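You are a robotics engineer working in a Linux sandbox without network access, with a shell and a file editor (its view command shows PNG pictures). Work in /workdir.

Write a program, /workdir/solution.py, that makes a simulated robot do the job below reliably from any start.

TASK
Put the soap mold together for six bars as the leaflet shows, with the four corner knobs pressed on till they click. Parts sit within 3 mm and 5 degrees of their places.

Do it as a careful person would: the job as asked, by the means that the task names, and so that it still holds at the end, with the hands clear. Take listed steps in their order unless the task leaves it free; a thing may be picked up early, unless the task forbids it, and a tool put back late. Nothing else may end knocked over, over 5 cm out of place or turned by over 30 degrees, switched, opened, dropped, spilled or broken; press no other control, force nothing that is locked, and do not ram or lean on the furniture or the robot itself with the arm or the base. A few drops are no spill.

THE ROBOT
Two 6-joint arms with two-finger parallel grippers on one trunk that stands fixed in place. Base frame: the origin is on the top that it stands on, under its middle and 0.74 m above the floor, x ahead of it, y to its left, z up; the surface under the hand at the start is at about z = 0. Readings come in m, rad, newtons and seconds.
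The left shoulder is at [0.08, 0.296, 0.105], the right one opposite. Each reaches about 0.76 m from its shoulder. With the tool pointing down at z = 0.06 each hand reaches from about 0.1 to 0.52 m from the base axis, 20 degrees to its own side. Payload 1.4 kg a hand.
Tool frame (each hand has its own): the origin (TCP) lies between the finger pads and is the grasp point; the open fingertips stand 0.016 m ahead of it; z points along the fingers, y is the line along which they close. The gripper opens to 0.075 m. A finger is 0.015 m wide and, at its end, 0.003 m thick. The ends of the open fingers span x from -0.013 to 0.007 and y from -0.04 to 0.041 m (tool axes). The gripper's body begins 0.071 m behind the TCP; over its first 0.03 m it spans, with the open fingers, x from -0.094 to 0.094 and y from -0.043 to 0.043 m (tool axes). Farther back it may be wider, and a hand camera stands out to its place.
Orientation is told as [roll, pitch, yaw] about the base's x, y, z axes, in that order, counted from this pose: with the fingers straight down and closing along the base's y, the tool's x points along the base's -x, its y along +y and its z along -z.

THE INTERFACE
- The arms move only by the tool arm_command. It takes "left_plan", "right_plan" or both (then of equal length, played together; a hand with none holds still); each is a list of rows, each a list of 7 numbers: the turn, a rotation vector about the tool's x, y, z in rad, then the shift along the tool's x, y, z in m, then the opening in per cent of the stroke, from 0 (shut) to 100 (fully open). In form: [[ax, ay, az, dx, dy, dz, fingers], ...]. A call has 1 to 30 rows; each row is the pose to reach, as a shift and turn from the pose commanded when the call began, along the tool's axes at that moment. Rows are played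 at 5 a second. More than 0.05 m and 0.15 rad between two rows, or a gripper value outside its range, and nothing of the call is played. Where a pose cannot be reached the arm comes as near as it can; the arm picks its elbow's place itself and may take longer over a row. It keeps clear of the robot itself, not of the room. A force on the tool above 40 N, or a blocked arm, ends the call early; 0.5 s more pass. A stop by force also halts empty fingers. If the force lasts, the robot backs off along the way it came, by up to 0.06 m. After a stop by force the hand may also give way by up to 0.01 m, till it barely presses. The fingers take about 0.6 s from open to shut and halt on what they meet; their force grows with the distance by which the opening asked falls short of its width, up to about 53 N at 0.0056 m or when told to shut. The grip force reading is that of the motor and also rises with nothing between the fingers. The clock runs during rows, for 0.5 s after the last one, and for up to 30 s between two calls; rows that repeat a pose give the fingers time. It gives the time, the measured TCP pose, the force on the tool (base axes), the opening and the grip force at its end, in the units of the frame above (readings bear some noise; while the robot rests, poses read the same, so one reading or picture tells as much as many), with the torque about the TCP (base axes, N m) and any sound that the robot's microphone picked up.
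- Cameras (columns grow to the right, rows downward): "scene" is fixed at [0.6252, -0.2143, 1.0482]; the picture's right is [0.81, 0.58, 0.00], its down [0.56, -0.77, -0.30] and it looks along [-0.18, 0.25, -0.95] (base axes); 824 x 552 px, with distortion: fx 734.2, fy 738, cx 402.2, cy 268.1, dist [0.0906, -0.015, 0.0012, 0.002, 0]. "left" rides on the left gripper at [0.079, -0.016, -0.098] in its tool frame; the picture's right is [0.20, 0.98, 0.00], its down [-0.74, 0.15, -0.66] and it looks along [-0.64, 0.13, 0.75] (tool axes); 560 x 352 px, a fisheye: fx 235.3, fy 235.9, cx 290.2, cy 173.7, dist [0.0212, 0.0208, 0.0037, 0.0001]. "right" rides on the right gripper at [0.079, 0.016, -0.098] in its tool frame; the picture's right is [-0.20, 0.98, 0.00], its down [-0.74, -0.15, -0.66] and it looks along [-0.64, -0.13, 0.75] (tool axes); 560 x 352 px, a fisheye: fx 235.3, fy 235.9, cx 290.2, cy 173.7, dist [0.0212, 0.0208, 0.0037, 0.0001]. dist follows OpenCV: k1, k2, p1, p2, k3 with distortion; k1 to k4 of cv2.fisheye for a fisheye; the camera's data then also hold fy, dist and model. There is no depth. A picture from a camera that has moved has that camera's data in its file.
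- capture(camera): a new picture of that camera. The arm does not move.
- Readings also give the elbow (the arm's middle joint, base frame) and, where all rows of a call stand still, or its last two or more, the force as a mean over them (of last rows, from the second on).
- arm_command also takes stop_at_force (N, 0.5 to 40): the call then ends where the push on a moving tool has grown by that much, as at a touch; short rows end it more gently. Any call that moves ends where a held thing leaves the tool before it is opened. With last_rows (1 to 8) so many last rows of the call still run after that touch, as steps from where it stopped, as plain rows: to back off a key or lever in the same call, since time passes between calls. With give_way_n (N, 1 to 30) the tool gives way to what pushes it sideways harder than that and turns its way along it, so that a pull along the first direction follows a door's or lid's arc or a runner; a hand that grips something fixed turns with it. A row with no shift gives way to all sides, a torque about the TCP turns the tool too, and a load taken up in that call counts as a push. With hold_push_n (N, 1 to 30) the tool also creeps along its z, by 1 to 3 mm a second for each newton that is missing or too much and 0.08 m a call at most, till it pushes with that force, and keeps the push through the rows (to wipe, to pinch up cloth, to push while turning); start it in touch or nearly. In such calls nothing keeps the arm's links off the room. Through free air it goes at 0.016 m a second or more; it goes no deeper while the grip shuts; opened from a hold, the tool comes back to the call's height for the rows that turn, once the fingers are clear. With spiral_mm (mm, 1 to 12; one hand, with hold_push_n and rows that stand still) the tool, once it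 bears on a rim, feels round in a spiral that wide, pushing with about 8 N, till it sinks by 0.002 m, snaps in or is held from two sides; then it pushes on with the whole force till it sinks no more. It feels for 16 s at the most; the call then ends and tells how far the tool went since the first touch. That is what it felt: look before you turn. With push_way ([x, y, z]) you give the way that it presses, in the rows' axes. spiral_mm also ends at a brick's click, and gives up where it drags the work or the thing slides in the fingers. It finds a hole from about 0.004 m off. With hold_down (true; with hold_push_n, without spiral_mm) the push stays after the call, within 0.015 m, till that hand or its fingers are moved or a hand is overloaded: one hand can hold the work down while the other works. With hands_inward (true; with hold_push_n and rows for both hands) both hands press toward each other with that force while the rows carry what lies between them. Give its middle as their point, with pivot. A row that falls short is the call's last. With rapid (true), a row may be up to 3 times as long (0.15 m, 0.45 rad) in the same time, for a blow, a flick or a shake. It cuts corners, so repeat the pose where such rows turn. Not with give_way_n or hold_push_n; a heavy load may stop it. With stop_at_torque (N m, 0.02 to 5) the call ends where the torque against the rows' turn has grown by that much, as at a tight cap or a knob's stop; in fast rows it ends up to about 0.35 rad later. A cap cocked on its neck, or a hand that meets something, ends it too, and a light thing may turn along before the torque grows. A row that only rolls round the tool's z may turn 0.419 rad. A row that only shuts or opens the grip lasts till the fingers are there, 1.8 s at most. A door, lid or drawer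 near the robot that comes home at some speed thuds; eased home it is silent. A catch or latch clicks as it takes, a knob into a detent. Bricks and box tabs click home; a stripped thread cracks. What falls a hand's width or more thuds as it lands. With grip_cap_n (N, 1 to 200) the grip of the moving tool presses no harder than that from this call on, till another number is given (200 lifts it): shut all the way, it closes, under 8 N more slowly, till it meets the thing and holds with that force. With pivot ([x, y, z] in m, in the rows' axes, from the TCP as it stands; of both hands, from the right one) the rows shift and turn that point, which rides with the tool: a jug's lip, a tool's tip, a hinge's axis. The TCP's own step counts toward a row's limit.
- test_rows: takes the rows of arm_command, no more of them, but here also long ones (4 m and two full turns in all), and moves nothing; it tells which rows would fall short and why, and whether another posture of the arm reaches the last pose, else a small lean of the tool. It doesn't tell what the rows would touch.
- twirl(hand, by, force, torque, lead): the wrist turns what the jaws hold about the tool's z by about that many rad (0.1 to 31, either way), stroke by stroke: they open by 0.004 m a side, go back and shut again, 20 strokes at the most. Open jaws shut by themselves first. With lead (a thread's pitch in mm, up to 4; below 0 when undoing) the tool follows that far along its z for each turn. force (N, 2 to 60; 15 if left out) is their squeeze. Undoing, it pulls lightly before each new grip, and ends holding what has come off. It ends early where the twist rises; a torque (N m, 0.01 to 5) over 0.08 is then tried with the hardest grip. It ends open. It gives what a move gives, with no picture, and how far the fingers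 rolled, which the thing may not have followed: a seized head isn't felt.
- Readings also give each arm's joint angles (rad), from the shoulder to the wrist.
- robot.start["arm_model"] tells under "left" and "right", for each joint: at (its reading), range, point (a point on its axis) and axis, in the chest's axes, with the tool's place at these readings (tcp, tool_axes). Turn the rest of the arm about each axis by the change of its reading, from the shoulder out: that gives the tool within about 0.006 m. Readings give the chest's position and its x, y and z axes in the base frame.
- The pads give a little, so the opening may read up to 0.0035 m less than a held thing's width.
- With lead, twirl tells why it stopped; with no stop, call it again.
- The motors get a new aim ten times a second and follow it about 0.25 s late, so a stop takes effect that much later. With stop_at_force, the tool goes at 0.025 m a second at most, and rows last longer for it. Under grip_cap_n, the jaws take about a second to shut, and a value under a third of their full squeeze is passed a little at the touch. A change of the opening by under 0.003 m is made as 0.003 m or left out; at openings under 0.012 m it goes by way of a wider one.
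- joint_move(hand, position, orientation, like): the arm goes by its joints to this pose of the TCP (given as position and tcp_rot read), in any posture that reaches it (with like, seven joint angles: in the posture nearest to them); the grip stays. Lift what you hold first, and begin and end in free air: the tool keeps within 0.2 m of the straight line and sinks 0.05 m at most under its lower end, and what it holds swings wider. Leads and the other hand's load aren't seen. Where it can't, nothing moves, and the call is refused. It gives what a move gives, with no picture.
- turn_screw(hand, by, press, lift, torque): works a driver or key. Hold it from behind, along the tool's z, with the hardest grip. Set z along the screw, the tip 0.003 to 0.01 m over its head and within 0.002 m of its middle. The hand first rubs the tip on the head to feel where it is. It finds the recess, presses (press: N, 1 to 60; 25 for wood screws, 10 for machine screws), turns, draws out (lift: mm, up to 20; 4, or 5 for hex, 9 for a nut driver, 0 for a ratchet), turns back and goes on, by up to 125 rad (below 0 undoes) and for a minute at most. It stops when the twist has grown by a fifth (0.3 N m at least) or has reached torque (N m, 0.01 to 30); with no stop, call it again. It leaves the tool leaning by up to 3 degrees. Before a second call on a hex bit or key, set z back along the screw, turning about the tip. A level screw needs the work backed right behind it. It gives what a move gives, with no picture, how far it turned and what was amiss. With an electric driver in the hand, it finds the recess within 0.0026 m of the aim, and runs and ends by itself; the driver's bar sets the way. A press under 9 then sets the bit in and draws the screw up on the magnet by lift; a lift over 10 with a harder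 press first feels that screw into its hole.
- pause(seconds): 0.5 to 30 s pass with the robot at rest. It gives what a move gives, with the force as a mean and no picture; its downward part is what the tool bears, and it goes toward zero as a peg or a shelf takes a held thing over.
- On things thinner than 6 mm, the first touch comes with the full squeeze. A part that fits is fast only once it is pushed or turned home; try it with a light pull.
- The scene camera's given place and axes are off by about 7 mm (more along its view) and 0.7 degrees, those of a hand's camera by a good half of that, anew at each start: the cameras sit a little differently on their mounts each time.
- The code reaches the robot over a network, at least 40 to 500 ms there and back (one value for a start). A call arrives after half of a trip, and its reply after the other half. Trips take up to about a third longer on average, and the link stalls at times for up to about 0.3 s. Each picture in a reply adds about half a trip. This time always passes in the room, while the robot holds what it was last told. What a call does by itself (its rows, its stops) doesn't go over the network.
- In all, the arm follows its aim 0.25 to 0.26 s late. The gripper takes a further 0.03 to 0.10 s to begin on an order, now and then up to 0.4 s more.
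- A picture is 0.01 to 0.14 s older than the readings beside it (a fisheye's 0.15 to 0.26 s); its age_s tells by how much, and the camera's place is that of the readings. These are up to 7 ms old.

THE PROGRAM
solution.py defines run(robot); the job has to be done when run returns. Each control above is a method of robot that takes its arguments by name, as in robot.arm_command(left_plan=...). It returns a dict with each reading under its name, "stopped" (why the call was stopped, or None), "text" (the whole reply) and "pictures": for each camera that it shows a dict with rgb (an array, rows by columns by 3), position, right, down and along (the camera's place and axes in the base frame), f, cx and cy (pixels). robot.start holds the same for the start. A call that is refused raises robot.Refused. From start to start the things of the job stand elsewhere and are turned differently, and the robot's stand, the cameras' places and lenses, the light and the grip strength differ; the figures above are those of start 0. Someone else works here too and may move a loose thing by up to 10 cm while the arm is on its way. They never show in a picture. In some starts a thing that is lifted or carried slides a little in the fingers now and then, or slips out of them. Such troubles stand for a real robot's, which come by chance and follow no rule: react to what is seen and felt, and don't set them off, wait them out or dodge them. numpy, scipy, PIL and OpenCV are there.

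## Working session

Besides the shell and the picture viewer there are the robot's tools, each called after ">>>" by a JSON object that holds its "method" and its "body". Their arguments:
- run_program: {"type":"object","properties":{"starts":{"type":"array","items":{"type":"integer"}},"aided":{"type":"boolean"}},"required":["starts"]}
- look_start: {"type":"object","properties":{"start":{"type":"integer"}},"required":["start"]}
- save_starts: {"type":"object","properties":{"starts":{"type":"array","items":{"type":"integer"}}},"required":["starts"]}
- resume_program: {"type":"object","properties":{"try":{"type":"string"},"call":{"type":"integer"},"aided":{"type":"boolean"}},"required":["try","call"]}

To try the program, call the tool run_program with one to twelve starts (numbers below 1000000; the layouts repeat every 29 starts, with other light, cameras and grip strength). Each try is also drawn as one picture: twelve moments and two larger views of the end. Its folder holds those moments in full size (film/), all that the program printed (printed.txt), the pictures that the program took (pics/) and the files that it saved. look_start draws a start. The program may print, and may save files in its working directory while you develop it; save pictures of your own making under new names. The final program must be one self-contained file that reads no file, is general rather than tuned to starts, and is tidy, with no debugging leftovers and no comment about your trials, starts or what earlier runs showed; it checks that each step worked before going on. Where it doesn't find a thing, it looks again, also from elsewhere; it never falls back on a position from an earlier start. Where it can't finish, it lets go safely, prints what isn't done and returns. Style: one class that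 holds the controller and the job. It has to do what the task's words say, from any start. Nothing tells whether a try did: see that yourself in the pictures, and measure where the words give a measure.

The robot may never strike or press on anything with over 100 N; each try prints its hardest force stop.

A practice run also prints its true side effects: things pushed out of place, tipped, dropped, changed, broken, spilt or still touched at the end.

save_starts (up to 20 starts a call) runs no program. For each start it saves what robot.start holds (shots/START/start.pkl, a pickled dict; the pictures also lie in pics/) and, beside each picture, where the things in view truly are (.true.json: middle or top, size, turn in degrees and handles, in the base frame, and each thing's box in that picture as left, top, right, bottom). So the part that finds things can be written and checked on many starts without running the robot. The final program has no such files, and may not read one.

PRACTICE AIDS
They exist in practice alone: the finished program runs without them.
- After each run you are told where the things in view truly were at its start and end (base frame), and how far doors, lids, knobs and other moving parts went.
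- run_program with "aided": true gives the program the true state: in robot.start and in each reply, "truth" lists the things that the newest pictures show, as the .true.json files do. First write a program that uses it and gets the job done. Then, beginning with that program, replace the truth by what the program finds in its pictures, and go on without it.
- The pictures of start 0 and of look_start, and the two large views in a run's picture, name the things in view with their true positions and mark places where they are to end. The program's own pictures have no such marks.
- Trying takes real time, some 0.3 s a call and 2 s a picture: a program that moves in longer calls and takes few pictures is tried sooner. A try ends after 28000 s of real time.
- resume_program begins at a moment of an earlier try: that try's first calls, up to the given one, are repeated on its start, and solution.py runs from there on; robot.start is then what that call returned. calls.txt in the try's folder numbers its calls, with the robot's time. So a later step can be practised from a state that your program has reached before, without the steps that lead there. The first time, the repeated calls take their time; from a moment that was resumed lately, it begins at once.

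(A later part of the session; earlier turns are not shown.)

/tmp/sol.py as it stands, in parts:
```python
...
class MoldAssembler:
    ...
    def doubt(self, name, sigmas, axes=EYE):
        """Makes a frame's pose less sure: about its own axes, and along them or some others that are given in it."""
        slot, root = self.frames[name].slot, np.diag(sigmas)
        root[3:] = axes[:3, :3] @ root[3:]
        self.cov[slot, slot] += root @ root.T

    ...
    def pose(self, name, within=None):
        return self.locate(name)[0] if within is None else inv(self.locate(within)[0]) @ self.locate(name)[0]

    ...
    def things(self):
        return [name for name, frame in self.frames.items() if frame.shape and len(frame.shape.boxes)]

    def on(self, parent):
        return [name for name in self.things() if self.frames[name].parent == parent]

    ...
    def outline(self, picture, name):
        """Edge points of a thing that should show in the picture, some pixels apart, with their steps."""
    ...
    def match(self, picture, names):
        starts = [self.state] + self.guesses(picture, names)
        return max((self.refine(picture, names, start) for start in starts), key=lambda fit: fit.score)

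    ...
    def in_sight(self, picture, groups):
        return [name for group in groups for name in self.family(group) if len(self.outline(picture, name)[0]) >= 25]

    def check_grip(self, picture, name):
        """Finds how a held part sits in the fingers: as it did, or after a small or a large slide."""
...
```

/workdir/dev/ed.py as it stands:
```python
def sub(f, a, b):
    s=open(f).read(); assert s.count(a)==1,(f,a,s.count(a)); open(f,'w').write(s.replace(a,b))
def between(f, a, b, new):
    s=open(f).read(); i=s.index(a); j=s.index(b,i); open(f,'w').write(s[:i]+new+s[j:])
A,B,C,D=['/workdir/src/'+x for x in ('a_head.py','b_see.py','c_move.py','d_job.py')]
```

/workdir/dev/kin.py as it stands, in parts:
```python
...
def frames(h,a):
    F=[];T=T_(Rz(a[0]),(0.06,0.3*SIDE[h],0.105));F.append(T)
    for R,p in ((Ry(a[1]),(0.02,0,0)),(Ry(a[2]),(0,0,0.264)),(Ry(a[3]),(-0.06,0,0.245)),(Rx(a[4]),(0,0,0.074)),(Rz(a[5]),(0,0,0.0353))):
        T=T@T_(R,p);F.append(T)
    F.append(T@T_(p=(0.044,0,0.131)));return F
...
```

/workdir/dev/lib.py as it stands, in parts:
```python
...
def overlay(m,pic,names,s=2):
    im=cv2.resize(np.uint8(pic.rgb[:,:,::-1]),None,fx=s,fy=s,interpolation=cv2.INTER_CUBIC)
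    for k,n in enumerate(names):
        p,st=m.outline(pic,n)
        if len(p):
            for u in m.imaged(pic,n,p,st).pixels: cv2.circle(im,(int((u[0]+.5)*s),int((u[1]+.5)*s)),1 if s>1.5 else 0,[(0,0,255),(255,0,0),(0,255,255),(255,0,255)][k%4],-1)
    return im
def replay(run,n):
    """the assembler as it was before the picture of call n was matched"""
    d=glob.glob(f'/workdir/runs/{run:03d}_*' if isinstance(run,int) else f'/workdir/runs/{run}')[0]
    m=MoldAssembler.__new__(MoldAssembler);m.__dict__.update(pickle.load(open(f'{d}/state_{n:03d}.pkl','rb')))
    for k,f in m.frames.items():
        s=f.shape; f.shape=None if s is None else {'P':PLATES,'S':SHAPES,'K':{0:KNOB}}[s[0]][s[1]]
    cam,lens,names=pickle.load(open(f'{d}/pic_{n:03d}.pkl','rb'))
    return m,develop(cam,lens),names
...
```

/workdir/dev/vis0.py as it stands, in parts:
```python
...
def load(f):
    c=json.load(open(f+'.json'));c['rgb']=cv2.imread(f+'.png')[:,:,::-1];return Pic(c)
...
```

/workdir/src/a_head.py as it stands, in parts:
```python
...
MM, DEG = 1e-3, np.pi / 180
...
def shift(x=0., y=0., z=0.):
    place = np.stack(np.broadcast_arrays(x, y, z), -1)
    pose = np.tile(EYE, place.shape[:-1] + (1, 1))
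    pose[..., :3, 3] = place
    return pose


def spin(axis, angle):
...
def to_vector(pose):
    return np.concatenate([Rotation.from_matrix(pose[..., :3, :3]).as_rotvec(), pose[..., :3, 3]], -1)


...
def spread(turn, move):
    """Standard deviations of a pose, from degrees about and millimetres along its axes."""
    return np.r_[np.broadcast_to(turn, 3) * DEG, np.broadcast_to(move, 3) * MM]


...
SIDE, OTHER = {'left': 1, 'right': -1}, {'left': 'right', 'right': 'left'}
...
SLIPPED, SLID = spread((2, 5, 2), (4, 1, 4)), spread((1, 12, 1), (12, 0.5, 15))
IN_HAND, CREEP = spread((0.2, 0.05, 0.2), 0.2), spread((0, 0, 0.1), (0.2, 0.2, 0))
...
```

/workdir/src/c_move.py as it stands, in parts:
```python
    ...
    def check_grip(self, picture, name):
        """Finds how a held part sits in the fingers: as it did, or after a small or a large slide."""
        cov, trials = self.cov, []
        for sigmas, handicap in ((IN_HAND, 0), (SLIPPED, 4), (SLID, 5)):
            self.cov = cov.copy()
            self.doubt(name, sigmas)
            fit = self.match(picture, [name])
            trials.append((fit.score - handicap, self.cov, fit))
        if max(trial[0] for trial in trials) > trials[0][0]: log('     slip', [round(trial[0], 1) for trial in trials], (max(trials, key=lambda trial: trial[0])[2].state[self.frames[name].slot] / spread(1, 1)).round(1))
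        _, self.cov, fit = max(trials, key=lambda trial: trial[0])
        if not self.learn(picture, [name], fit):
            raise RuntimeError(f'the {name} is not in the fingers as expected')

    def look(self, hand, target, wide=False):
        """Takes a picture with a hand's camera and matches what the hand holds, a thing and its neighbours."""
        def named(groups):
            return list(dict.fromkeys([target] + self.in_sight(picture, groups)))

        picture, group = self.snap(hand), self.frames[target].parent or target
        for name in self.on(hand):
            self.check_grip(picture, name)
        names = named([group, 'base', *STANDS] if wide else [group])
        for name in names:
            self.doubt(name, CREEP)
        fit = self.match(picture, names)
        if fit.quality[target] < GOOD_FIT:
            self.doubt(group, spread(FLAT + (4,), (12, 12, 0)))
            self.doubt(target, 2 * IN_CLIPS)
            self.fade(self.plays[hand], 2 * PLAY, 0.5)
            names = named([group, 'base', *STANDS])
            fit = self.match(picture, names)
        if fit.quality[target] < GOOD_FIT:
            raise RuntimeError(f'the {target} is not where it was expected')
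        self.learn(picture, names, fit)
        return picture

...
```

```bash
cd /workdir; sed -n 330,640p src/d_job.py; cat src/e_tail.py; cat dev/hook.py; cat dev/build.sh; cat dev/sumry.sh
```

```text
                self.glide(hand, self.holding_at(hand, part, seat @ shift(z=max(height - 0.01, low - 0.004))), 0.003)
            log('   down', stuck, (self.offset(part, seat) / spread(1, 1)).round(1))
            stuck = 0 if height - self.offset(part, seat)[5] > 2.5 * MM else stuck + 1
        return stuck < 4

    def let_go(self, hand, part, seat, gap):
        """Leaves the held part in its seat and checks it."""
        self.set_gap(hand, gap)
        self.unchecked = hand, part, self.pose(hand, part), gap
        self.add(part, 'base', seat, spread((1, 1, 0.5), (0.6, 0.6, 3)))
        self.rise(hand, 0.05)
        self.check()

    def check(self):
        """Looks whether the part that was put in last is home. A plate that stands high is taken out again."""
        hand, part, grip, gap = self.unchecked
        if norm(self.pose(hand, part)[:3, 3]) > 0.15:
            self.travel(hand, shift(z=0.05) @ self.pose(part) @ grip)
        self.look(hand, part)
        self.unchecked, error = None, self.offset(part, self.frames[part].rest)
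        log('   end', part, (error / spread(1, 1)).round(1))
        if part not in KNOBS and error[5] + abs(error[Y]) * self.frames[part].shape.half > 3.5 * MM:
            self.take(hand, part, grip, gap)
            self.rise(hand, HOVER, 0.005)

    def deliver(self, hand, part):
        """Puts the held part where it belongs."""
        seat = self.choose_seat(hand, part)
        if part in KNOBS:
            upright = seat is not None and -0.05 < -self.holding_at(hand, part, seat)[Z, X] < 0.7
            return self.put_on(hand, part, seat) if upright else self.lay_down(hand, part)
        if seat is None:
            raise RuntimeError(f'the {hand} hand cannot reach a place for the {part}')
        self.insert(hand, part, seat)

    # ------------------------------------------------------------ the plates

    def fit_plate(self, kind):
        hand, part, grip = self.plan_plate(kind)
        board = self.frames[part].parent
        self.take(hand, part, grip, 0.034)
        self.relax(hand)
        self.doubt(board, spread(FLAT + (1,), (2, 2, 0)))
        self.rise(hand, 0.025, 0.005)
        self.rise(hand, HOVER - 0.02)
        self.deliver(hand, part)

    def insert(self, hand, part, seat):
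        self.travel(hand, self.holding_at(hand, part, seat @ shift(z=HOVER)))
        self.look(hand, 'base')
        height = 0.054
        for _ in range(4):
            self.line_up(hand, part, seat, height)
            if self.lower(hand, part, seat, 1.5 * MM) or self.offset(part, seat)[5] < 8 * MM:
                break
            height = self.offset(part, seat)[5] + 8 * MM
        else:
            raise RuntimeError(f'the {part} does not go in')
        self.relax(hand)
        self.let_go(hand, part, seat, 0.02)

    # ------------------------------------------------------------ the knobs

    def knob_grips(self, hand, name, tilts):
        """Clear and easy tool poses at a loose knob: their ease, their tilts and the poses."""
        pose = self.pose(name)
        axis = pose[:3, Z] * np.sign(pose[Z, Z] + 1e-9)
        flat, lean = axis[Z] > 0.98, norm(axis[:2])
        headings, tilts = mesh(HEADINGS if flat else np.arctan2(axis[Y], axis[X]) + np.array([0, np.pi]), tilts).T
        tools = pinching(pose[:3, 3] + 6 * MM * lean * axis[Z] * axis, headings, tilts, (3 + 4 * lean ** 2) * MM)
        ways = shift(z=np.array([0, 0.025, 0.05]))[:, None] @ tools
        ease = self.ease(hand, ways).min(0)
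        some = np.flatnonzero(ease > 0.05)
        room = self.clearance(hand, joints_for(hand, ways[:, some]), KNOB_GAP, [name]).min(0, initial=1)
        ease, some = (np.minimum(ease[some], 0.3) + 15 * np.minimum(room - 0.004, 0))[room > 0], some[room > 0]
        return ease, tilts[some], tools[some]

    def pressing(self, hand):
        """For each tilt, how well a hand presses a knob onto the free post where that is easiest."""
        places = np.array([(self.pose('base') @ seat)[:3, 3] for seat in self.free_seats('knob')])
        ease = self.hover_ease(hand, pinching(places, heading_to(hand, places), PRESS_TILTS[:, None]), 0.04)
        return np.minimum(ease.max(1), 0.25) - 0.3 * abs(PRESS_TILTS - 15 * DEG)

    def plan_knob(self, name):
        """The best way to take a knob that lies flat straight to a post: merit, hand and the tool's pose."""
        options = []
        for hand in SIDE if self.pose(name)[Z, Z] > 0.98 else ():
            merits = self.pressing(hand)
            for ease, tilt, tool in zip(*self.knob_grips(hand, name, PRESS_TILTS)):
                merit = min(ease, merits[abs(PRESS_TILTS - tilt).argmin()]) - 0.01 * abs(joints_for(hand, tool)[5])
                options += [(merit, hand, tool)] * int(merit > 0.03)
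        return self.ranked(options)[0] if options else (0, None, None)

    def laying_spots(self, name):
        """Free places on the boards from where a knob is easy to bring to a post."""
        grid = mesh(np.arange(-0.08, 0.081, 0.02), np.arange(-0.09, 0.091, 0.03), [0.024])
        spots = np.concatenate([carry(self.pose(board), grid) for board in STANDS])
        spots = spots[self.room_at(spots + [0, 0, 0.026], [name]) > 0.0395]
        fetch = np.max([np.minimum(self.ease(hand, pinching(spots, heading_to(hand, spots), PRESS_TILTS[:, None])),
                                   self.pressing(hand)[:, None]).max(0) for hand in SIDE], 0)
        return spots[fetch > fetch.max() - 0.03]

    def layings(self, hand, held, spots):
        """Tool poses that set a knob, held in some pose, down on one of the spots as flat as may be, with merits."""
        downs = pointing(*mesh(HEADINGS, KNOB_TILTS).T)
        knobs = downs @ held
        lean = np.arccos(np.clip(knobs[:, Z, Z], -1, 1))
        lift = BOARD_TOP + knob_height(lean) + MM - knobs[:, Z, 3]
        some = np.flatnonzero(lean < lean.min() + 25 * DEG)
        spot = spots[self.random.integers(len(spots), size=len(some))]
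        tools = shift(spot[:, X], spot[:, Y], lift[some]) @ downs[some]
        ease = self.hover_ease(hand, tools, 0.04)
        merits = np.minimum(ease, 0.2) - 0.3 * np.maximum(lean[some] - 10 * DEG, 0)
        return list(zip(merits[ease > 0.03], tools[ease > 0.03]))

    def can_lay(self, hand, name, tool):
        return self.clearance(hand, joints_for(hand, shift(z=3 * MM) @ tool), KNOB_GAP, [name]) > 0

    def plan_relay(self, name):
        """The hand and the tool's pose with which a knob is best taken to be laid flat where it is easy to fetch."""
        spots = self.laying_spots(name)
        options = [(merit + min(ease - 0.2, 0), hand, tool, end) for hand in SIDE
                   for ease, _, tool in zip(*self.knob_grips(hand, name, KNOB_TILTS))
                   for merit, end in self.layings(hand, inv(tool) @ self.pose(name), spots)]
        for _, hand, tool, end in self.ranked(options):
            if self.can_lay(hand, name, end):
                return hand, tool
        raise RuntimeError(f'no hand gets at the {name}')

    def inspect(self, name):
        """Looks at a loose knob from close by, with the hand that is likely to take it."""
        _, hand, tool = self.plan_knob(name)
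        views = [(1, hand, shift(z=0.05) @ tool)] if hand else []
        for hand in SIDE:
            tools = pinching(self.pose(name)[:3, 3] + [0, 0, 0.06], *mesh(HEADINGS, PRESS_TILTS).T)
            joints = joints_for(hand, tools)
            merits = np.minimum(self.ease(hand, tools), 10 * self.clearance(hand, joints, KNOB_GAP).clip(-1, 0.025))
            views += [(merit - 0.02 * abs(turn), hand, tool) for merit, turn, tool in zip(merits, joints[:, 5], tools)]
        _, hand, tool = self.ranked(views)[0]
        self.opening[hand] = 100 * KNOB_GAP / OPEN
        self.travel(hand, tool)
        picture = self.snap(hand)
        self.learn(picture, self.in_sight(picture, ['base', *STANDS]))
        if not self.make_out(picture, name):
            raise RuntimeError(f'the {name} is not where it was expected')
        self.tell_faces(picture, name)

    def tell_faces(self, picture, name):
        """Turns a knob's frame over if the picture shows that its hole is on the other side. Tells whether it did."""
        eye = self.pose(picture.camera, name)[:3, 3]
        wrong = abs(eye[Z]) > 0.4 * norm(eye) and self.hole_shows(picture, name) != (eye[Z] < 0)
        if wrong:
            self.add(name, None, self.pose(name) @ spin(Y, np.pi), spread((3, 3, 0), 2))
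        return wrong

    def fit_knob(self):
        """Takes the handiest knob: straight to a post if it can be, else to a better place."""
        if not self.waiting('knob'):
            self.mirages.clear()
            raise RuntimeError('no loose knob is in sight')
        name = max(self.waiting('knob'), key=lambda name: self.plan_knob(name)[0])
        self.inspect(name)
        merit, hand, tool = self.plan_knob(name)
        log('   knob plan', name, round(merit, 2), hand, self.pose(name)[:3, 3], self.pose(name)[:3, 2])
        if hand:
            self.take(hand, name, inv(self.pose(name)) @ tool, KNOB_GAP)
            self.rise(hand, 0.04)
            return self.deliver(hand, name)
        for _ in range(2):
            hand, tool = self.plan_relay(name)
            self.travel(hand, shift(z=0.04) @ tool)
            if not self.tell_faces(self.look(hand, name, wide=True), name):
                self.take(hand, name, inv(self.pose(name)) @ tool, KNOB_GAP)
                self.rise(hand, 0.04)
                return self.lay_down(hand, name)
        raise RuntimeError(f'it is not clear which way round the {name} lies')

    def lay_down(self, hand, name):
        """Sets the held knob down, as flat as may be, where it is easy to fetch."""
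        spots = self.laying_spots(name)
        options = [option for _ in range(5) for option in self.layings(hand, self.pose(name, hand), spots)]
        end = next((tool for _, tool in self.ranked(options) if self.can_lay(hand, name, tool)), None)
        if end is None:
            raise RuntimeError(f'there is no place to lay the {name} down')
        self.travel(hand, shift(z=0.04) @ end)
        self.steer(hand, shift(z=0.01) @ end)
        self.glide(hand, end)
        self.set_gap(hand, KNOB_GAP)
        self.add(name, None, self.pose(name), spread(5, 3))
        self.rise(hand, 0.04)

    def put_on(self, hand, name, seat):
        """Sets the held knob on its pin and presses it home."""
        self.travel(hand, self.holding_at(hand, name, seat @ shift(z=0.035)))
        self.look(hand, 'base')
        self.heard = ''
        for _ in range(3):
            self.line_up(hand, name, seat, 0.0135)
            if self.lower(hand, name, seat, 5 * MM) and self.press(hand, name, seat):
                break
        else:
            self.rise(hand, 0.04)
            self.lay_down(hand, name)
            raise RuntimeError(f'the {name} does not go onto its pin')
        self.let_go(hand, name, seat, KNOB_GAP)

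    def clicked(self):
        return 'snap' in self.heard or 'click' in self.heard

    def press(self, hand, name, seat):
        """Presses a held knob down its pin ever harder. Tells whether it has clicked."""
        joints, force = self.aim(hand, self.holding_at(hand, name, seat)), 0
        newton = windup(hand, joints, self.pose(name)[:3, 3], [0, 0, -1])
        while force < 36 and not self.clicked():
            self.follow(hand, joints + np.outer(force + np.linspace(0, 4, 4)[1:], newton))
            force += 4
        log('   pressed', force, self.clicked(), (self.offset(name, seat) / spread(1, 1)).round(1), self.reading[hand + '_force'])
        self.follow(hand, joints + np.outer(np.linspace(force, 0, 8)[1:], newton))
        return self.clicked()

    # ------------------------------------------------------------ the job

    def left_to_do(self):
        return [kind for kind in SEATS for _ in self.free_seats(kind)]

    def advance(self):
        """Does the step that the state of the job calls for. Tells whether there was one."""
        kinds, (pull, puller) = self.left_to_do(), self.pull_needed()
        loads = [(hand, part) for hand in SIDE for part in self.on(hand)]
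        if self.unchecked:
            self.check()
        elif kinds and not self.base_is_handy(pull):
            self.tow_base(pull)
        elif loads:
            self.deliver(*loads[0])
        elif pull is not EYE:
            self.pull_board(puller, pull)
        elif kinds and kinds[0] in PLATES:
            self.fit_plate(kinds[0])
        elif self.board_strayed():
            self.push_board()
        elif kinds:
            self.fit_knob()
        else:
            return False
        return True

    def withdraw(self, hand):
        """After a mishap: keeps a part that is still held, lets go of anything else and lifts the hand."""
        for part in self.on(hand):
            if not self.holds(hand, self.frames[part].shape.thickness):
                self.add(part, None, self.pose(part), spread(10, 30))
                if part[:-2] in PLATES: raise KeyError('plate lost')
        if abs(self.joints[hand] - self.homes[hand]).max() > 0.1:
            self.relax(hand)
            if not self.on(hand):
                self.set_gap(hand, min(self.gap(hand) + 0.014, OPEN))
            self.rise(hand, max(0.15 - self.pose(hand)[Z, 3], 0))

    def set_aside(self, hand, part):
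        """Sets a held part down on a free spot of the table."""
        spots = planar(*mesh(np.arange(0.2, 0.56, 0.04), np.arange(-0.28, 0.3, 0.04), HEADINGS[::2]).T)
        tools = spots @ shift(z=MM + KNOB_HALF * (part in KNOBS)) @ inv(self.pose(part, hand))
        for tool in tools[np.argsort(-self.hover_ease(hand, tools, 0.04))[:300]]:
            if self.clearance(hand, joints_for(hand, shift(z=0.01) @ tool), KNOB_GAP) > 0.008:
                self.travel(hand, shift(z=0.04) @ tool)
                self.glide(hand, tool)
                self.set_gap(hand, KNOB_GAP)
                self.add(part, None, self.pose(part), spread(3, 3))
                return self.rise(hand, 0.06)

    def give_up(self, reason):
        """Empties and parks the hands, and tells what is not done."""
        undone = self.left_to_do() + ['the long board is not back in its place'] * self.board_strayed()
        for hand in SIDE:
            try:
                self.withdraw(hand)
                for part in self.on(hand):
                    self.set_aside(hand, part)
                self.park(hand)
            except (RuntimeError, self.robot.Refused) as error:
                undone.append(str(error))
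        print(f"Gave up, as {reason or 'nothing brings the job on'}. Not done: {', '.join(undone)}.")

    def run(self):
        self.prepare()
        least, steps, mishap = np.inf, 0, None
        while self.setbacks < 8 and steps < 16:
            try:
                for hand in SIDE if mishap else ():
                    self.withdraw(hand)
                mishap = None
                self.survey()
                if not self.advance():
                    return print('The mold is put together.')
            except (RuntimeError, self.robot.Refused) as error:
                mishap = error
                self.setbacks += 1
                log('!! mishap', error)
                self.mishap_hook()
            steps += 1
            if 'base' in self.frames and len(self.left_to_do()) < least:
                least, steps, self.setbacks = len(self.left_to_do()), 0, 0
        self.give_up(mishap)


def run(robot):
    MoldAssembler(robot).run()


# ======== development hooks ========
import time as _time, traceback as _tb, pickle as _pk
np.set_printoptions(precision=3, suppress=True, linewidth=170)
cv2.setNumThreads(1)
_LOG = open('log.txt', 'w')
TRUTH = open('truth.txt', 'w')
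TRACE = open('trace.txt', 'w')
def log(*a):
    print(*a, file=_LOG, flush=True)
def _overlay(m, pic, names, s=2):
    im = cv2.resize(np.uint8(pic.rgb[:, :, ::-1]), None, fx=s, fy=s, interpolation=cv2.INTER_CUBIC)
    for k, n in enumerate(names):
        p, st = m.outline(pic, n)
        if len(p):
            for u in m.imaged(pic, n, p, st).pixels:
                cv2.circle(im, (int((u[0] + .5) * s), int((u[1] + .5) * s)), 1,
                           [(0, 0, 255), (255, 0, 0), (0, 255, 255), (255, 0, 255)][k % 4], -1)
    return im
class _Rob:
    def __init__(s, r):
        s.r, s.start, s.Refused, s.n, s.truth = r, r.start, r.Refused, 0, r.start.get('truth')
    def __getattr__(s, k):
        f = getattr(s.r, k)
        def g(**kw):
            rep = f(**kw)
            s.n += 1
            if 'truth' in rep and k == 'capture':
                s.truth = rep['truth']
                T = s.truth['things'] if isinstance(s.truth, dict) else s.truth
                print(s.n, kw['camera'], ' | '.join(f"{t['name']} {t.get('centre')} {t.get('yaw')} {t.get('tilt')}" for t in T), file=TRUTH, flush=True)
            if k == 'arm_command' and TRACE: print(s.n, round(rep['clock'], 1), *[x for h in SIDE if h + '_plan' in kw for x in (h, rep[h + '_position'], rep[h + '_tcp_rot'], rep[h + '_force'], rep[h + '_finger_gap'])], file=TRACE, flush=True)
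            extra = [l for l in rep.get('text', '').split('\n') if any(w in l.lower() for w in ('sound', 'heard', 'click', 'thud', 'microph', 'short', 'slip'))]
            if extra or rep.get('stopped'): log(f'   #{s.n} {k}', rep.get('stopped'), extra)
            return rep
        return g
_Base = MoldAssembler
class MoldAssembler(_Base):
    count = 0
    def __init__(self, robot):
        _Base.__init__(self, _Rob(robot))
    def snap(self, camera):
        pic = _Base.snap(self, camera)
        pic.n = self.robot.n
        return pic
    def dump(self, tag):
        d = {k: v for k, v in self.__dict__.items() if k not in ('robot',)}
        d['frames'] = {k: Data(slot=f.slot, parent=f.parent, rest=f.rest, shape=next((('P', a) for a, b in PLATES.items() if b is f.shape), None) or next((('S', a) for a, b in SHAPES.items() if b is f.shape), None) or (('K', 0) if f.shape is KNOB else None)) for k, f in self.frames.items()}
        _pk.dump(d, open(f'state_{tag}.pkl', 'wb'))
    def match(self, picture, names):
        if getattr(picture, 'dumped', 0) == 0 and DUMP:
            picture.dumped = 1
            self.dump(f'{picture.n:03d}')
            _pk.dump((picture.camera, picture.lens, names), open(f'pic_{picture.n:03d}.pkl', 'wb'))
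        return _Base.match(self, picture, names)
    def learn(self, picture, names, fit=None):
        fit = fit or self.match(picture, names)
        good = _Base.learn(self, picture, names, fit)
        log(f'  #{picture.n} t={self.reading["clock"]:.0f} {picture.camera}:', ' '.join(f'{n.replace(" ", "_")}={fit.quality[n]:.2f}/{fit.counts[n]}' for n in names if fit.counts[n] > 7))
        cv2.imwrite(f'o{picture.n:03d}.jpg', _overlay(self, picture, names))
        return good
    def mishap_hook(self):
        log(''.join(_tb.format_exc().split('\n')[-8:-2:3]))
        for c in ('scene', 'left', 'right'):
            if c == 'scene' or abs(self.joints[c] - self.homes[c]).max() > 0.1:
                p = self.snap(c)
                cv2.imwrite(f'm{p.n:03d}_{c}.jpg', _overlay(self, p, self.things()))
        self.mishaps = getattr(self, 'mishaps', 0) + 1
        if self.mishaps > MAX_MISHAPS: raise KeyError('too many mishaps')
    def look(self, hand, *needed, **kw):
        try:
            return _Base.look(self, hand, *needed, **kw)
        except RuntimeError:
            log('  look failed', needed)
            raise
def _traced(name):
    f = getattr(_Base, name)
    def g(self, *a, **k):
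        t = _time.process_time()
        log(f'> {name} #{self.robot.n} t={self.reading["clock"]:.0f}', [x for x in a if isinstance(x, (str, int, float))])
        r = f(self, *a, **k)
        if name == 'survey':
            log('   at', ' | '.join(f'{n} {self.pose(n)[:2, 3]} {yaw_of(self.pose(n)) / DEG:.0f}' for n in list(SHAPES)[:3]), 'knobs', len(self.waiting('knob')))
        return r
    setattr(MoldAssembler, name, g)
for _n in ('survey', 'tow_base', 'pull_board', 'fit_plate', 'insert', 'reach_for', 'fit_knob', 'push_board', 'put_on', 'lay_down', 'withdraw', 'inspect'):
    if hasattr(_Base, _n): _traced(_n)
DUMP = True
MAX_MISHAPS = 5
def run(robot):
    m = MoldAssembler(robot)
    try:
        m.run()
    except Exception:
        log(_tb.format_exc())
        print(_tb.format_exc().split('\n')[-2])
        for c in ('scene', 'left', 'right'):
            p = m.snap(c)
            cv2.imwrite(f'fail_{c}.jpg', _overlay(m, p, m.things()))
    import resource; log('rss', resource.getrusage(0).ru_maxrss // 1024, 'calls', m.robot.n, 'clock', m.reading['clock'], 'cpu', _time.process_time())
def resumed(robot, run, n):
    """the assembler as it stood at picture call n of an earlier run"""
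    m = MoldAssembler.__new__(MoldAssembler)
    m.__dict__.update(_pk.load(open(f'/workdir/runs/{run}/state_{n:03d}.pkl', 'rb')))
    for f in m.frames.values():
        f.shape = None if f.shape is None else {'P': PLATES, 'S': SHAPES, 'K': {0: KNOB}}[f.shape[0]][f.shape[1]]
    m.robot = _Rob(robot)
    m.robot.n = n
    return m
def true_of(m, word):
    T = m.robot.truth['things'] if isinstance(m.robot.truth, dict) else m.robot.truth
    return [(t['name'], t.get('centre'), t.get('yaw'), t.get('tilt')) for t in T if word in t['name']]
#!/bin/bash
cd /workdir
if [ "$1" = final ]; then cat src/[a-e]_*.py > solution.py; else cat src/[a-e]_*.py dev/hook.py $1 > solution.py; fi
python3 -m py_compile solution.py && wc -l solution.py
#!/bin/bash
# usage: sumry.sh RUN
for d in /workdir/runs/$1_*; do
  echo "== $(basename $d) $(tail -1 $d/printed.txt | cut -c1-150) | $(tail -1 $d/log.txt | cut -c1-60)"
  echo "   tows $(grep -c '^> tow_base' $d/log.txt) pulls $(grep -c '^> pull_board' $d/log.txt) pushes $(grep -c '^> push_board' $d/log.txt) lays $(grep -c '^> lay_down' $d/log.txt) sways $(grep -c 'down [1-4]' $d/log.txt) press $(grep pressed $d/log.txt | awk '{printf "%s%s ",$2,($3=="True"?"":"!")}') ends $(grep '^   end' $d/log.txt | sed 's/.* \(-\?[0-9.]*\) *\]/\1/' | tr '\n' ' ')"
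  grep -n -E "!!|#[0-9]+ (arm|joint).*(stopped|reach|thud|left|slip)" $d/log.txt | cut -c1-190 | head -8
done
```

```bash
cd /workdir; cat dev/lib.py; cat dev/r6.py; cat dev/r5.py; cat dev/t7.py; cat dev/t4.py; ls runs; df -h /workdir | tail -1
```

```text
import sys,os,glob,pickle,json,time,cv2,numpy as np
sys.path.insert(0,'/workdir/dev')
np.set_printoptions(precision=3,suppress=True,linewidth=170)
src=''.join(open(f).read() for f in sorted(glob.glob('/workdir/src/[a-e]_*.py')))
open('/tmp/sol.py','w').write(src)
exec(compile(src,'/tmp/sol.py','exec'))
from mont import mont
class Fake:
    def __init__(s,n): s.start=pickle.load(open(f'/workdir/shots/{n}/start.pkl','rb'));s.true=json.load(open(f'/workdir/shots/{n}/pics/000_scene.true.json'))['things']
    def capture(s,camera): return {'pictures':s.start['pictures']}
def overlay(m,pic,names,s=2):
    im=cv2.resize(np.uint8(pic.rgb[:,:,::-1]),None,fx=s,fy=s,interpolation=cv2.INTER_CUBIC)
    for k,n in enumerate(names):
        p,st=m.outline(pic,n)
        if len(p):
            for u in m.imaged(pic,n,p,st).pixels: cv2.circle(im,(int((u[0]+.5)*s),int((u[1]+.5)*s)),1 if s>1.5 else 0,[(0,0,255),(255,0,0),(0,255,255),(255,0,255)][k%4],-1)
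    return im
def replay(run,n):
    """the assembler as it was before the picture of call n was matched"""
    d=glob.glob(f'/workdir/runs/{run:03d}_*' if isinstance(run,int) else f'/workdir/runs/{run}')[0]
    m=MoldAssembler.__new__(MoldAssembler);m.__dict__.update(pickle.load(open(f'{d}/state_{n:03d}.pkl','rb')))
    for k,f in m.frames.items():
        s=f.shape; f.shape=None if s is None else {'P':PLATES,'S':SHAPES,'K':{0:KNOB}}[s[0]][s[1]]
    cam,lens,names=pickle.load(open(f'{d}/pic_{n:03d}.pkl','rb'))
    return m,develop(cam,lens),names
def relcov(m,a,b,pt):
    (A,ta),(B,tb)=m.locate(a),m.locate(b);t=ta-tb;p=carry(A,np.array([pt]))[0]
    J=B[:3,:3].T@(t[3:]+np.cross(t[:3].T,p).T);return np.sqrt(np.diag(J@m.cov@J.T))
def log(*a): print(*a)
from lib import *
import lib
for run in sys.argv[1:]:
    o=[]
    for f in sorted(glob.glob(f'/workdir/runs/{run}/state_*.pkl')):
        n=int(f[-7:-4]);s=pickle.load(open(f,'rb'))
        held=[k for k,fr in s['frames'].items() if fr.parent in SIDE and fr.shape is not None]
        if not held: continue
        m,pic,names=replay(run,n)
        if pic.camera!=m.frames[held[0]].parent+' camera': continue
        if run=='017_start28' and n>240: break
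        said=[];lib.log=lambda *a:said.append(a)
        before=m.state[m.frames[held[0]].slot].copy();t=time.time()
        try: m.check_grip(pic,held[0])
        except RuntimeError as e: said.append(str(e))
        o.append(time.time()-t)
        if said: print(run,n,held[0],(before/spread(1,1)).round(1),*said[0][1:],said[1:],flush=True)
    print(run,len(o),'looks',np.mean(o))
from lib import *
import ast,re
def traced(run,n):
    for l in open(f'/workdir/runs/{run}/trace.txt'):
        w=l.split()
        if int(w[0])==n:
            p,r,f=[ast.literal_eval(x) for x in re.findall(r'\[.*?\]',l)]
            T=shift(*p);T[:3,:3]=Rotation.from_euler('xyz',r).as_matrix();return w[2],T@DOWN
if __name__=='__main__':
  for n in (474,476,477,492,506,520):
    try: hand,T=traced('014_start3',n)
    except TypeError: continue
    j=joints_for(hand,T);mid,rad=arm_balls(hand,j,0.046)
    trunk=norm(mid[:,:2],axis=1)-rad-0.05
    o=np.argsort(trunk)[:3]
    print(n,hand,T[:3,3],j,[(int(i),round(trunk[i],3),mid[i].round(3).tolist()) for i in o])
from t4 import *
for n in map(int,sys.argv[1:]):
    r,m,pic,off=world(n)
    for k in m.things():
        if k[:-2] in PLATES: m.frames[k].shape=None
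    if m.pose('base')[0,3]>0.44 and m.pose('short board')[1,3]<0.3: m.add('base',None,planar(0.43,-0.17,-60*DEG),spread(0,0))
    K=[x for x in r.true if 'knob' in x['name']]
    for name in m.waiting('knob'):
        x=min(K,key=lambda x:norm(m.pose(name)[:2,3]-off[:2]-x['centre'][:2]));c=np.array(x['centre'])+off
        rests=[p for p,s in m.knob_rests(c) if abs(np.arccos(p[2,2])/DEG-x['tilt'])<15 and abs(p[2,3]-c[2])<0.004]
        if not rests: print(n,name,'no rest',x);continue
        m.add(name,None,rests[0],spread(0,0))
    o=f'{n}'
    for name in m.waiting('knob'):
        merit,hand,tool=m.plan_knob(name)
        if hand: o+=f' {hand[0]}{merit:.2f}';continue
        P=m.pose(name);side=abs(P[2,2])<0.3
        o+=f' [{P[:2,3]} t{np.arccos(P[2,2])/DEG:.0f}'
        for turn in (np.arange(0,360,45) if side else [0]):
            m.add(name,None,shift(*P[:3,3])@spin(Z,turn*DEG)@shift(*-P[:3,3])@P,spread(0,0))
            try:
                hand,tool=m.plan_relay(name);held=inv(tool)@m.pose(name);sp=m.laying_spots(name)
                end=next((t for _,t in m.ranked([q for _ in range(5) for q in m.layings(hand,held,sp)]) if m.can_lay(hand,name,t)),None)
                o+=f' {hand[0]}{np.arccos(min(1,(end@held)[2,2]))/DEG:.0f}'
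            except RuntimeError as e: o+=' X'
        o+=']'
    print(o,flush=True)
from lib import *
def world(n):
    r=Fake(n);m=MoldAssembler(r);pic=m.snap('scene');f=f'/tmp/world{n}.pkl'
    if os.path.exists(f):
        m.state,m.cov,fr=pickle.load(open(f,'rb'))
        for k,(slot,parent,rest) in fr.items(): m.frames[k]=Data(slot=slot,parent=parent,rest=rest,shape=SHAPES.get(k) or PLATES.get(k[:-2]))
    else:
        for name in ('long board','short board','base'): m.find(pic,name)
        lf=[x for x in r.true if 'leaflet' in x['name']]
        m.add('leaflet',None,planar(*lf[0]['centre'][:2],lf[0].get('yaw',0)*DEG) if lf else planar(0.64,0.22,-90*DEG),spread(0,0),SHAPES['leaflet'])
        pickle.dump((m.state,m.cov,{k:(v.slot,v.parent,v.rest) for k,v in m.frames.items()}),open(f,'wb'))
    sb=min([x for x in r.true if x['name']=='parts board'],key=lambda x:norm(m.pose('short board')[:2,3]-x['centre'][:2]))
    off=np.r_[m.pose('short board')[:2,3]-sb['centre'][:2],0]
    m.spot_knobs(pic)
    for h in SIDE: m.joints[h]=m.homes[h]=np.array([m.joints[h][0],-0.55,1.4,1.35,0,0])
    return r,m,pic,off
if __name__=='__main__':
  import resource
  for n in map(int,sys.argv[1:]):
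    r,m,pic,off=world(n);t=time.time();pull,h=m.pull_needed();o=f"{n} pull {(pull@m.pose('long board')-m.pose('long board'))[:2,3]} {yaw_of(pull)/DEG:.0f} "
    f=lambda T:f'({T[0,3]:.2f},{T[1,3]:.2f},{wrap(yaw_of(T),np.pi)/DEG:.0f})'
    for c in range(5):
        b=m.pose('base')[None];w=m.workability(b,pull)[0];room=m.fetch_room(b,pull)[0];o+=f'{f(b[0])} w{w:.2f} r{room*1000:.0f} '
        if m.base_is_handy(pull): break
        try: hand,grip,width,way,end=m.plan_tow(pull)
        except RuntimeError as e: o+=str(e);break
        o+=f'[{hand[0]} t{np.arcsin(-grip[2,0])/DEG:.0f}] {m.base_room(way).min()*1000:.0f} ';m.add('base',None,end,spread(0,0));m.tows+=1
    print(o,f'{time.time()-t:.1f}s',resource.getrusage(0).ru_maxrss//1024,flush=True)
003_start2
004_start2
005_start22
006_start30
007_start1
008_start1
009_start13
010_start14
011_start2
012_start0
012_start2
013_start0
013_start13
013_start2
013_start4
013_start9
014_start0
014_start13
014_start19
014_start22
014_start27
014_start3
014_start4
014_start9
015_start0
016_start0
016_start12
016_start13
016_start19
016_start28
016_start9
017_start0
017_start12
017_start13
017_start19
017_start22
017_start25
017_start27
017_start28
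017_start3
017_start9
018_start3
019_start7
/dev/vda        252G  4.9G   77G   6% /
```

```bash
cd /workdir/dev; export OMP_NUM_THREADS=1 OPENBLAS_NUM_THREADS=1; cat > r7.py <<'EOF'
from lib import *
import lib
lib.log=lambda *a:None
ims=[]
for run,n in [('017_start28',125),('017_start28',188),('017_start0',130),('017_start12',82),('017_start19',110),('017_start19',147),('017_start19',151),('017_start19',233),('017_start9',82),('017_start9',119),('017_start9',156),('017_start13',79)]:
    m,pic,names=replay(run,n)
    held=[k for k in m.things() if m.frames[k].parent in SIDE][0]
    m.doubt(held,IN_HAND)
    fit=m.match(pic,[held])
    print(run,n,held,fit.counts,fit.quality,round(fit.score,1),m.pose(held,'base')[:3,3])
    ims.append(overlay(m,pic,[held],1.2))
cv2.imwrite('/tmp/v.png',np.vstack([np.hstack(ims[i:i+3]) for i in range(0,12,3)]))
EOF
python3 r7.py
```

```text
017_start28 125 long wall 0 {'long wall 0': 0} {'long wall 0': 0} 0.0 [ 0.    -0.055  0.023]
017_start28 188 short wall 1 {'short wall 1': 6} {'short wall 1': 0} 0.0 [-0.091  0.     0.024]
017_start0 130 short wall 0 {'short wall 0': 1} {'short wall 0': 0} 0.0 [0.089 0.    0.024]
017_start12 82 long wall 1 {'long wall 1': 2} {'long wall 1': 0} 0.0 [0.    0.055 0.023]
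017_start19 110 long wall 1 {'long wall 1': 1} {'long wall 1': 0} 0.0 [ 0.001 -0.057  0.022]
017_start19 147 long wall 0 {'long wall 0': 1} {'long wall 0': 0} 0.0 [0.    0.055 0.025]
017_start19 151 long wall 0 {'long wall 0': 0} {'long wall 0': 0} 0.0 [-0.     0.055  0.024]
017_start19 233 short wall 1 {'short wall 1': 0} {'short wall 1': 0} 0.0 [-0.088  0.001  0.02 ]
017_start9 82 long wall 1 {'long wall 1': 0} {'long wall 1': 0} 0.0 [0.001 0.052 0.021]
017_start9 119 long wall 0 {'long wall 0': 0} {'long wall 0': 0} 0.0 [ 0.001 -0.057  0.022]
017_start9 156 short wall 0 {'short wall 0': 3} {'short wall 0': 0} 0.0 [0.09  0.    0.024]
017_start13 79 long wall 1 {'long wall 1': 2} {'long wall 1': 0} 0.0 [0.001 0.055 0.023]
```

View /tmp/v.png

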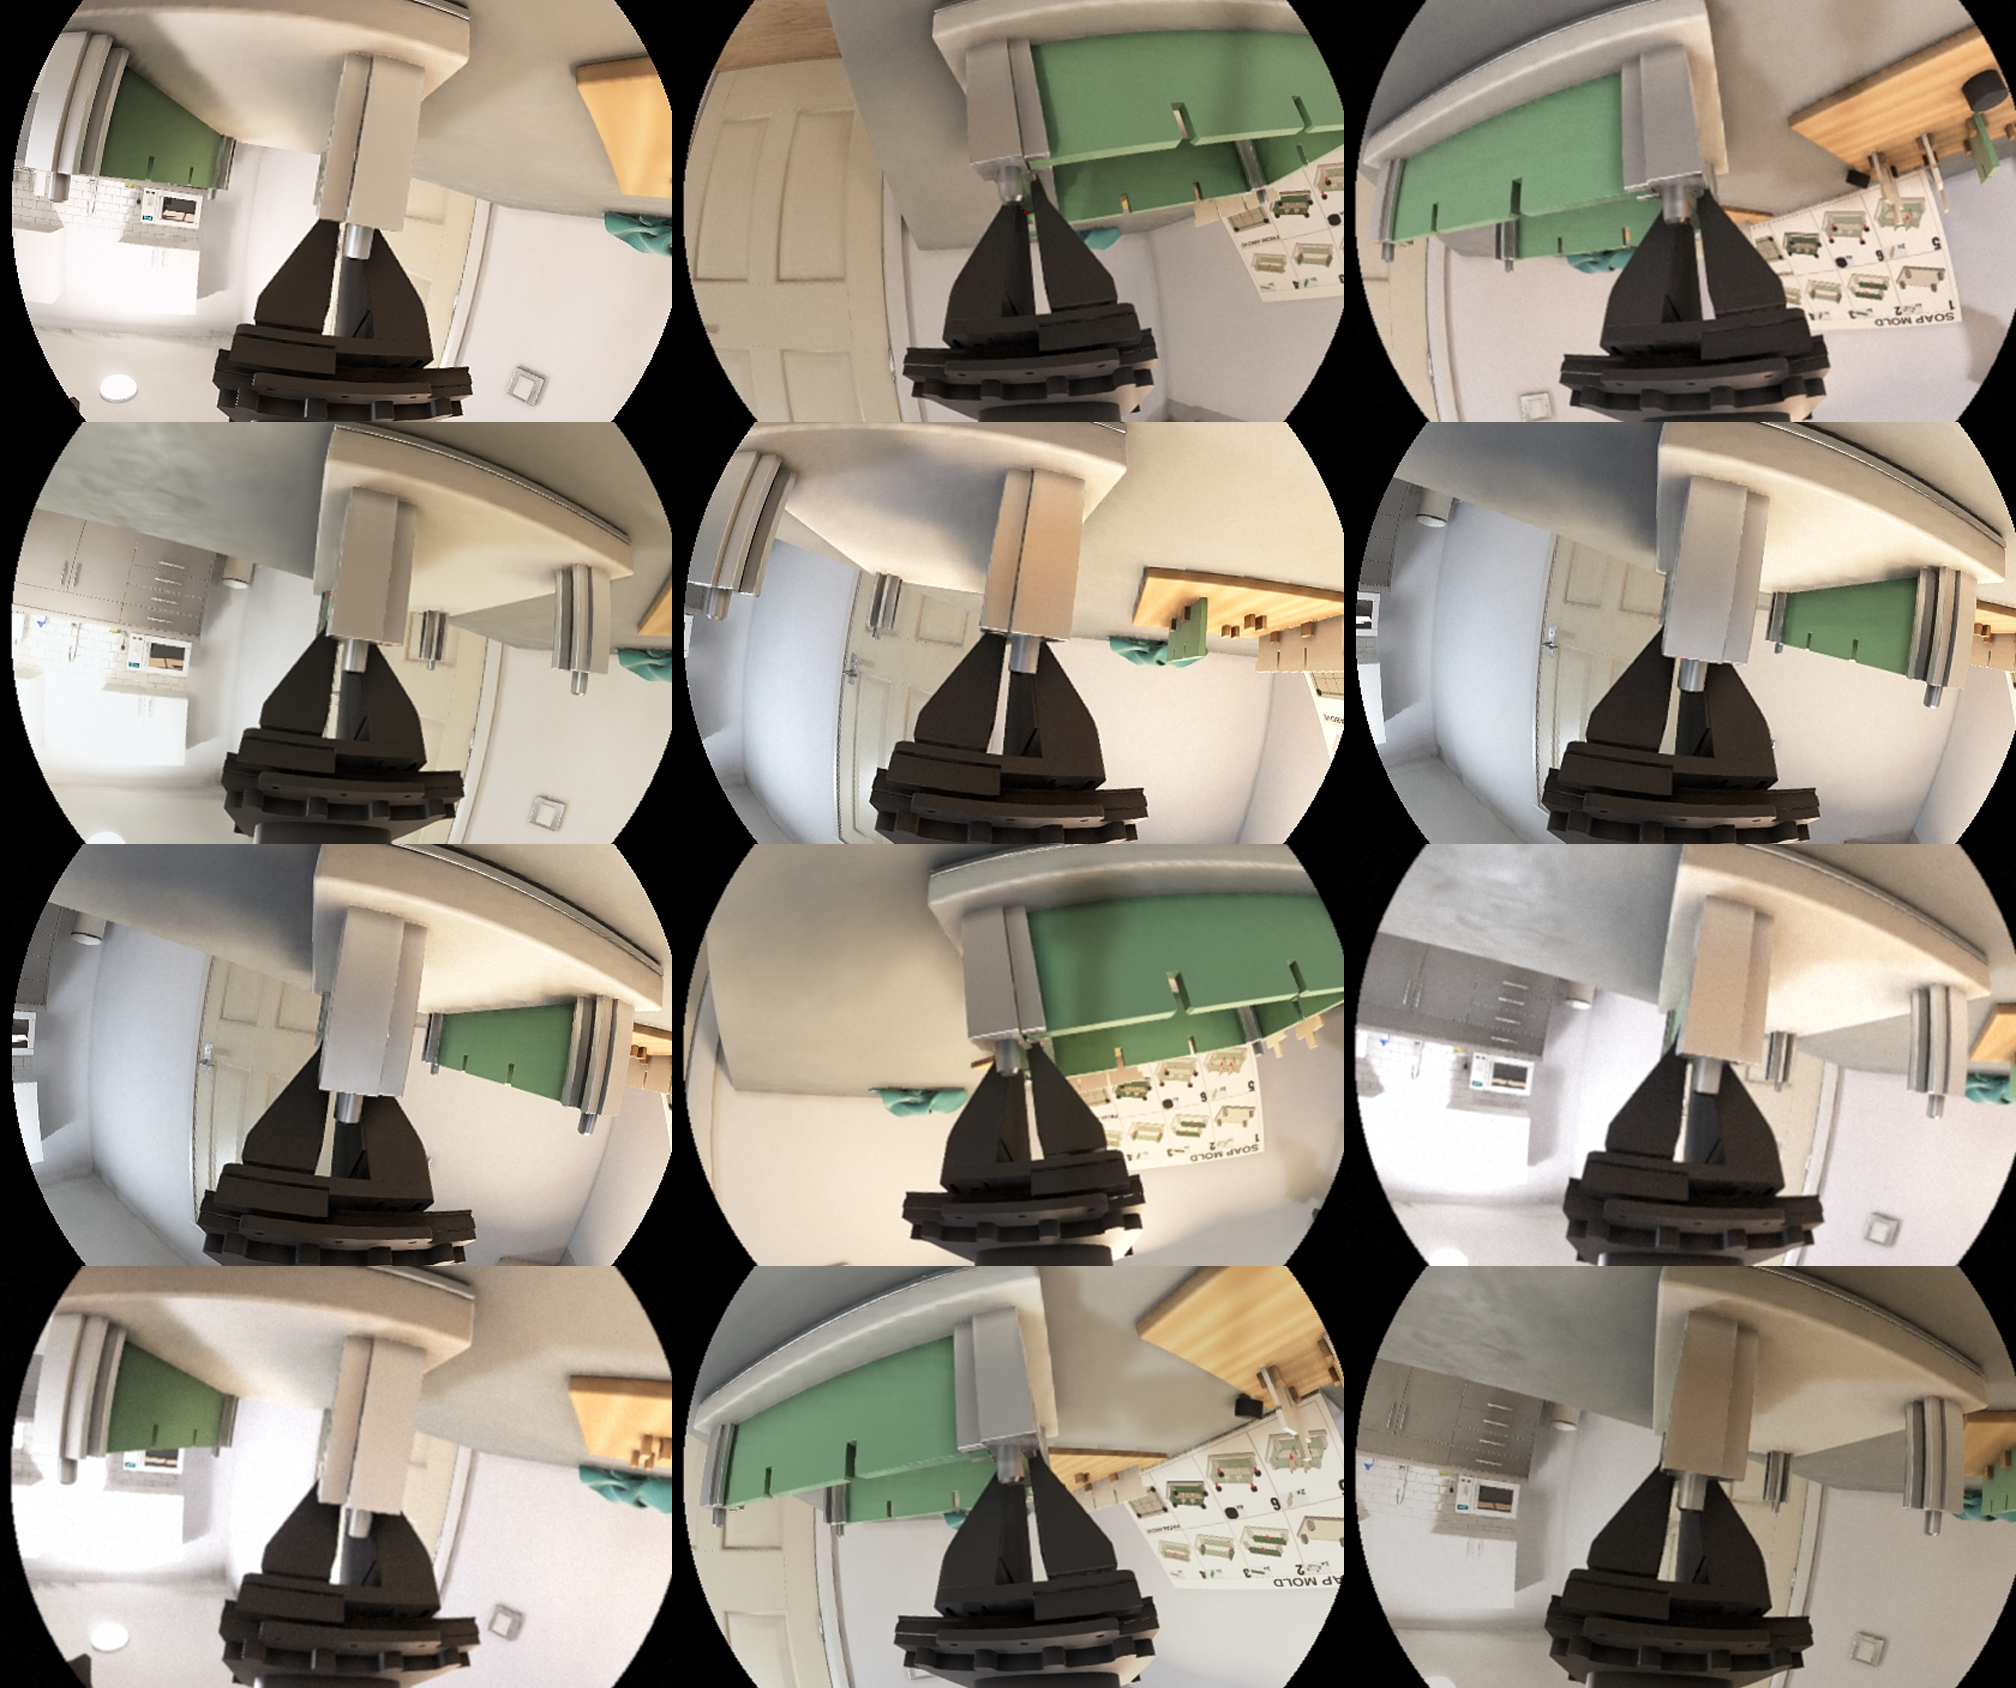

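```bash
cd /workdir/dev; export OMP_NUM_THREADS=1 OPENBLAS_NUM_THREADS=1; python3 - <<'EOF'
from ed import *
sub(C,"""        for name in self.on(hand):
            self.check_grip(picture, name)""","""        for name in self.in_sight(picture, self.on(hand)):
            self.check_grip(picture, name)""")
sub(C,"(SLIPPED, 4), (SLID, 5)","(SLIPPED, 5), (SLID, 7)")
EOF
cat > r8.py <<'EOF'
from lib import *
import lib
lib.log=lambda *a:None
rng=np.random.default_rng(int(sys.argv[1]))
res={}
for run in sys.argv[2:]:
    fs=sorted(glob.glob(f'/workdir/runs/{run}/state_*.pkl'))
    for f in fs:
        n=int(f[-7:-4]);s=pickle.load(open(f,'rb'))
        held=[k for k,fr in s['frames'].items() if fr.parent in SIDE and fr.shape is not None]
        if not held or rng.random()<0.6: continue
        m,pic,names=replay(run,n);h=held[0];hand=m.frames[h].parent
        if pic.camera!=hand+' camera' or 'base' not in names or not m.in_sight(pic,[h]): continue
        if m.pose(h,'base')[2,3]<0.07: continue
        m.check_grip(pic,h);good=m.pose(h,hand);cnt=len(m.outline(pic,h)[0])
        m,pic,names=replay(run,n)
        size=rng.uniform(2,22)*MM*(0.4 if 'knob' in h else 1);d=rng.normal(size=2);d*=size/norm(d)
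        grip=inv(good)[:3,3]
        err=shift(*grip)@spin(Y,rng.normal()*6*DEG)@shift(*-grip)@shift(d[0],0,abs(d[1]))
        if 'knob' in h:
            err=inv(good)@shift(d[0],0,-abs(d[1]))@good
        m.frames[h].rest=m.frames[h].rest@err
        try: m.check_grip(pic,h);e=to_vector(inv(good)@m.pose(h,hand))/spread(1,1);ok=abs(e[:2]).max()<1.5 and abs(e[3:]).max()<2;said=''
        except RuntimeError: e=to_vector(inv(good)@m.pose(h,hand))/spread(1,1);ok=False;said='RAISED'
        res.setdefault(h[:-2],[]).append(ok)
        if not ok: print(run,n,h,cnt,(to_vector(err)/spread(1,1)).round(1),e.round(1),said,flush=True)
print({k:(sum(v),len(v)) for k,v in res.items()})
EOF
(python3 r8.py 1 017_start0 017_start9 017_start19 > /tmp/o1 2>&1 &  python3 r8.py 2 017_start13 017_start22 017_start3 > /tmp/o2 2>&1; wait); cat /tmp/o1 /tmp/o2
```

```text
017_start0 389 knob 3 100 [-0.  -0.  -0.  -1.3 -4.8  5.6] [-4.2  1.5  0.  -1.4 -2.6  2.5] 
017_start9 138 short wall 0 76 [ 0.  -0.   0.   2.4  0.   2.2] [-0.1 -0.5  0.2  2.  -0.   0.5] 
017_start9 325 knob 0 103 [-0.  -0.   0.  -1.6 -6.1  0.9] [-1.4  3.  -0.1 -0.6 -2.1  2. ] 
017_start19 293 cross divider 2 77 [ 0.   5.3  0.  -4.5  0.  -0.3] [ 0.5  2.5 -0.4  0.1 -0.3 -3. ] 
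017_start19 323 cross divider 3 80 [ 0.   1.   0.   0.6  0.  17.6] [ 0.7  5.3 -0.8 -2.4 -0.5 -3.6] 
017_start19 411 knob 3 99 [-0.  -0.  -0.  -2.4 -4.1  3.1] [-0.   1.6 -0.  -0.9 -1.   1.1] 
{'long wall': (np.int64(3), 3), 'short wall': (np.int64(5), 6), 'long divider': (np.int64(3), 3), 'cross divider': (np.int64(3), 5), 'knob': (np.int64(7), 10)}
017_start13 63 long wall 1 83 [ 0.  -4.8  0.  -6.8  0.  13. ] [ 0.2 -1.6 -0.4  2.  -0.3  2.3] 
017_start13 130 short wall 0 75 [  0.   12.3   0.  -20.2   0.   11. ] [ 0.6  3.8 -0.6  0.7 -0.8 -3.9] 
017_start13 162 short wall 1 74 [ 0.  -1.   0.  11.7  0.  15.8] [ 0.9  5.8 -0.   1.  -0.4 -6.1] 
017_start13 350 knob 2 95 [-0.   0.   0.  -1.2 -4.6  2.9] [-3.4  4.4 -0.1 -1.3 -2.9  3. ] 
017_start13 400 knob 0 101 [-0.  -0.  -0.  -0.3 -0.   1.7] [-0.5  3.6  0.1 -1.9  0.4  1.7] 
017_start3 301 knob 2 119 [ 0.   0.  -0.  -1.8 -6.7  4.7] [-2.9  5.5 -0.  -0.6 -3.3  2.9] 
{'long wall': (np.int64(5), 6), 'short wall': (np.int64(5), 7), 'long divider': (np.int64(2), 2), 'knob': (np.int64(7), 10), 'cross divider': (np.int64(2), 2)}
```

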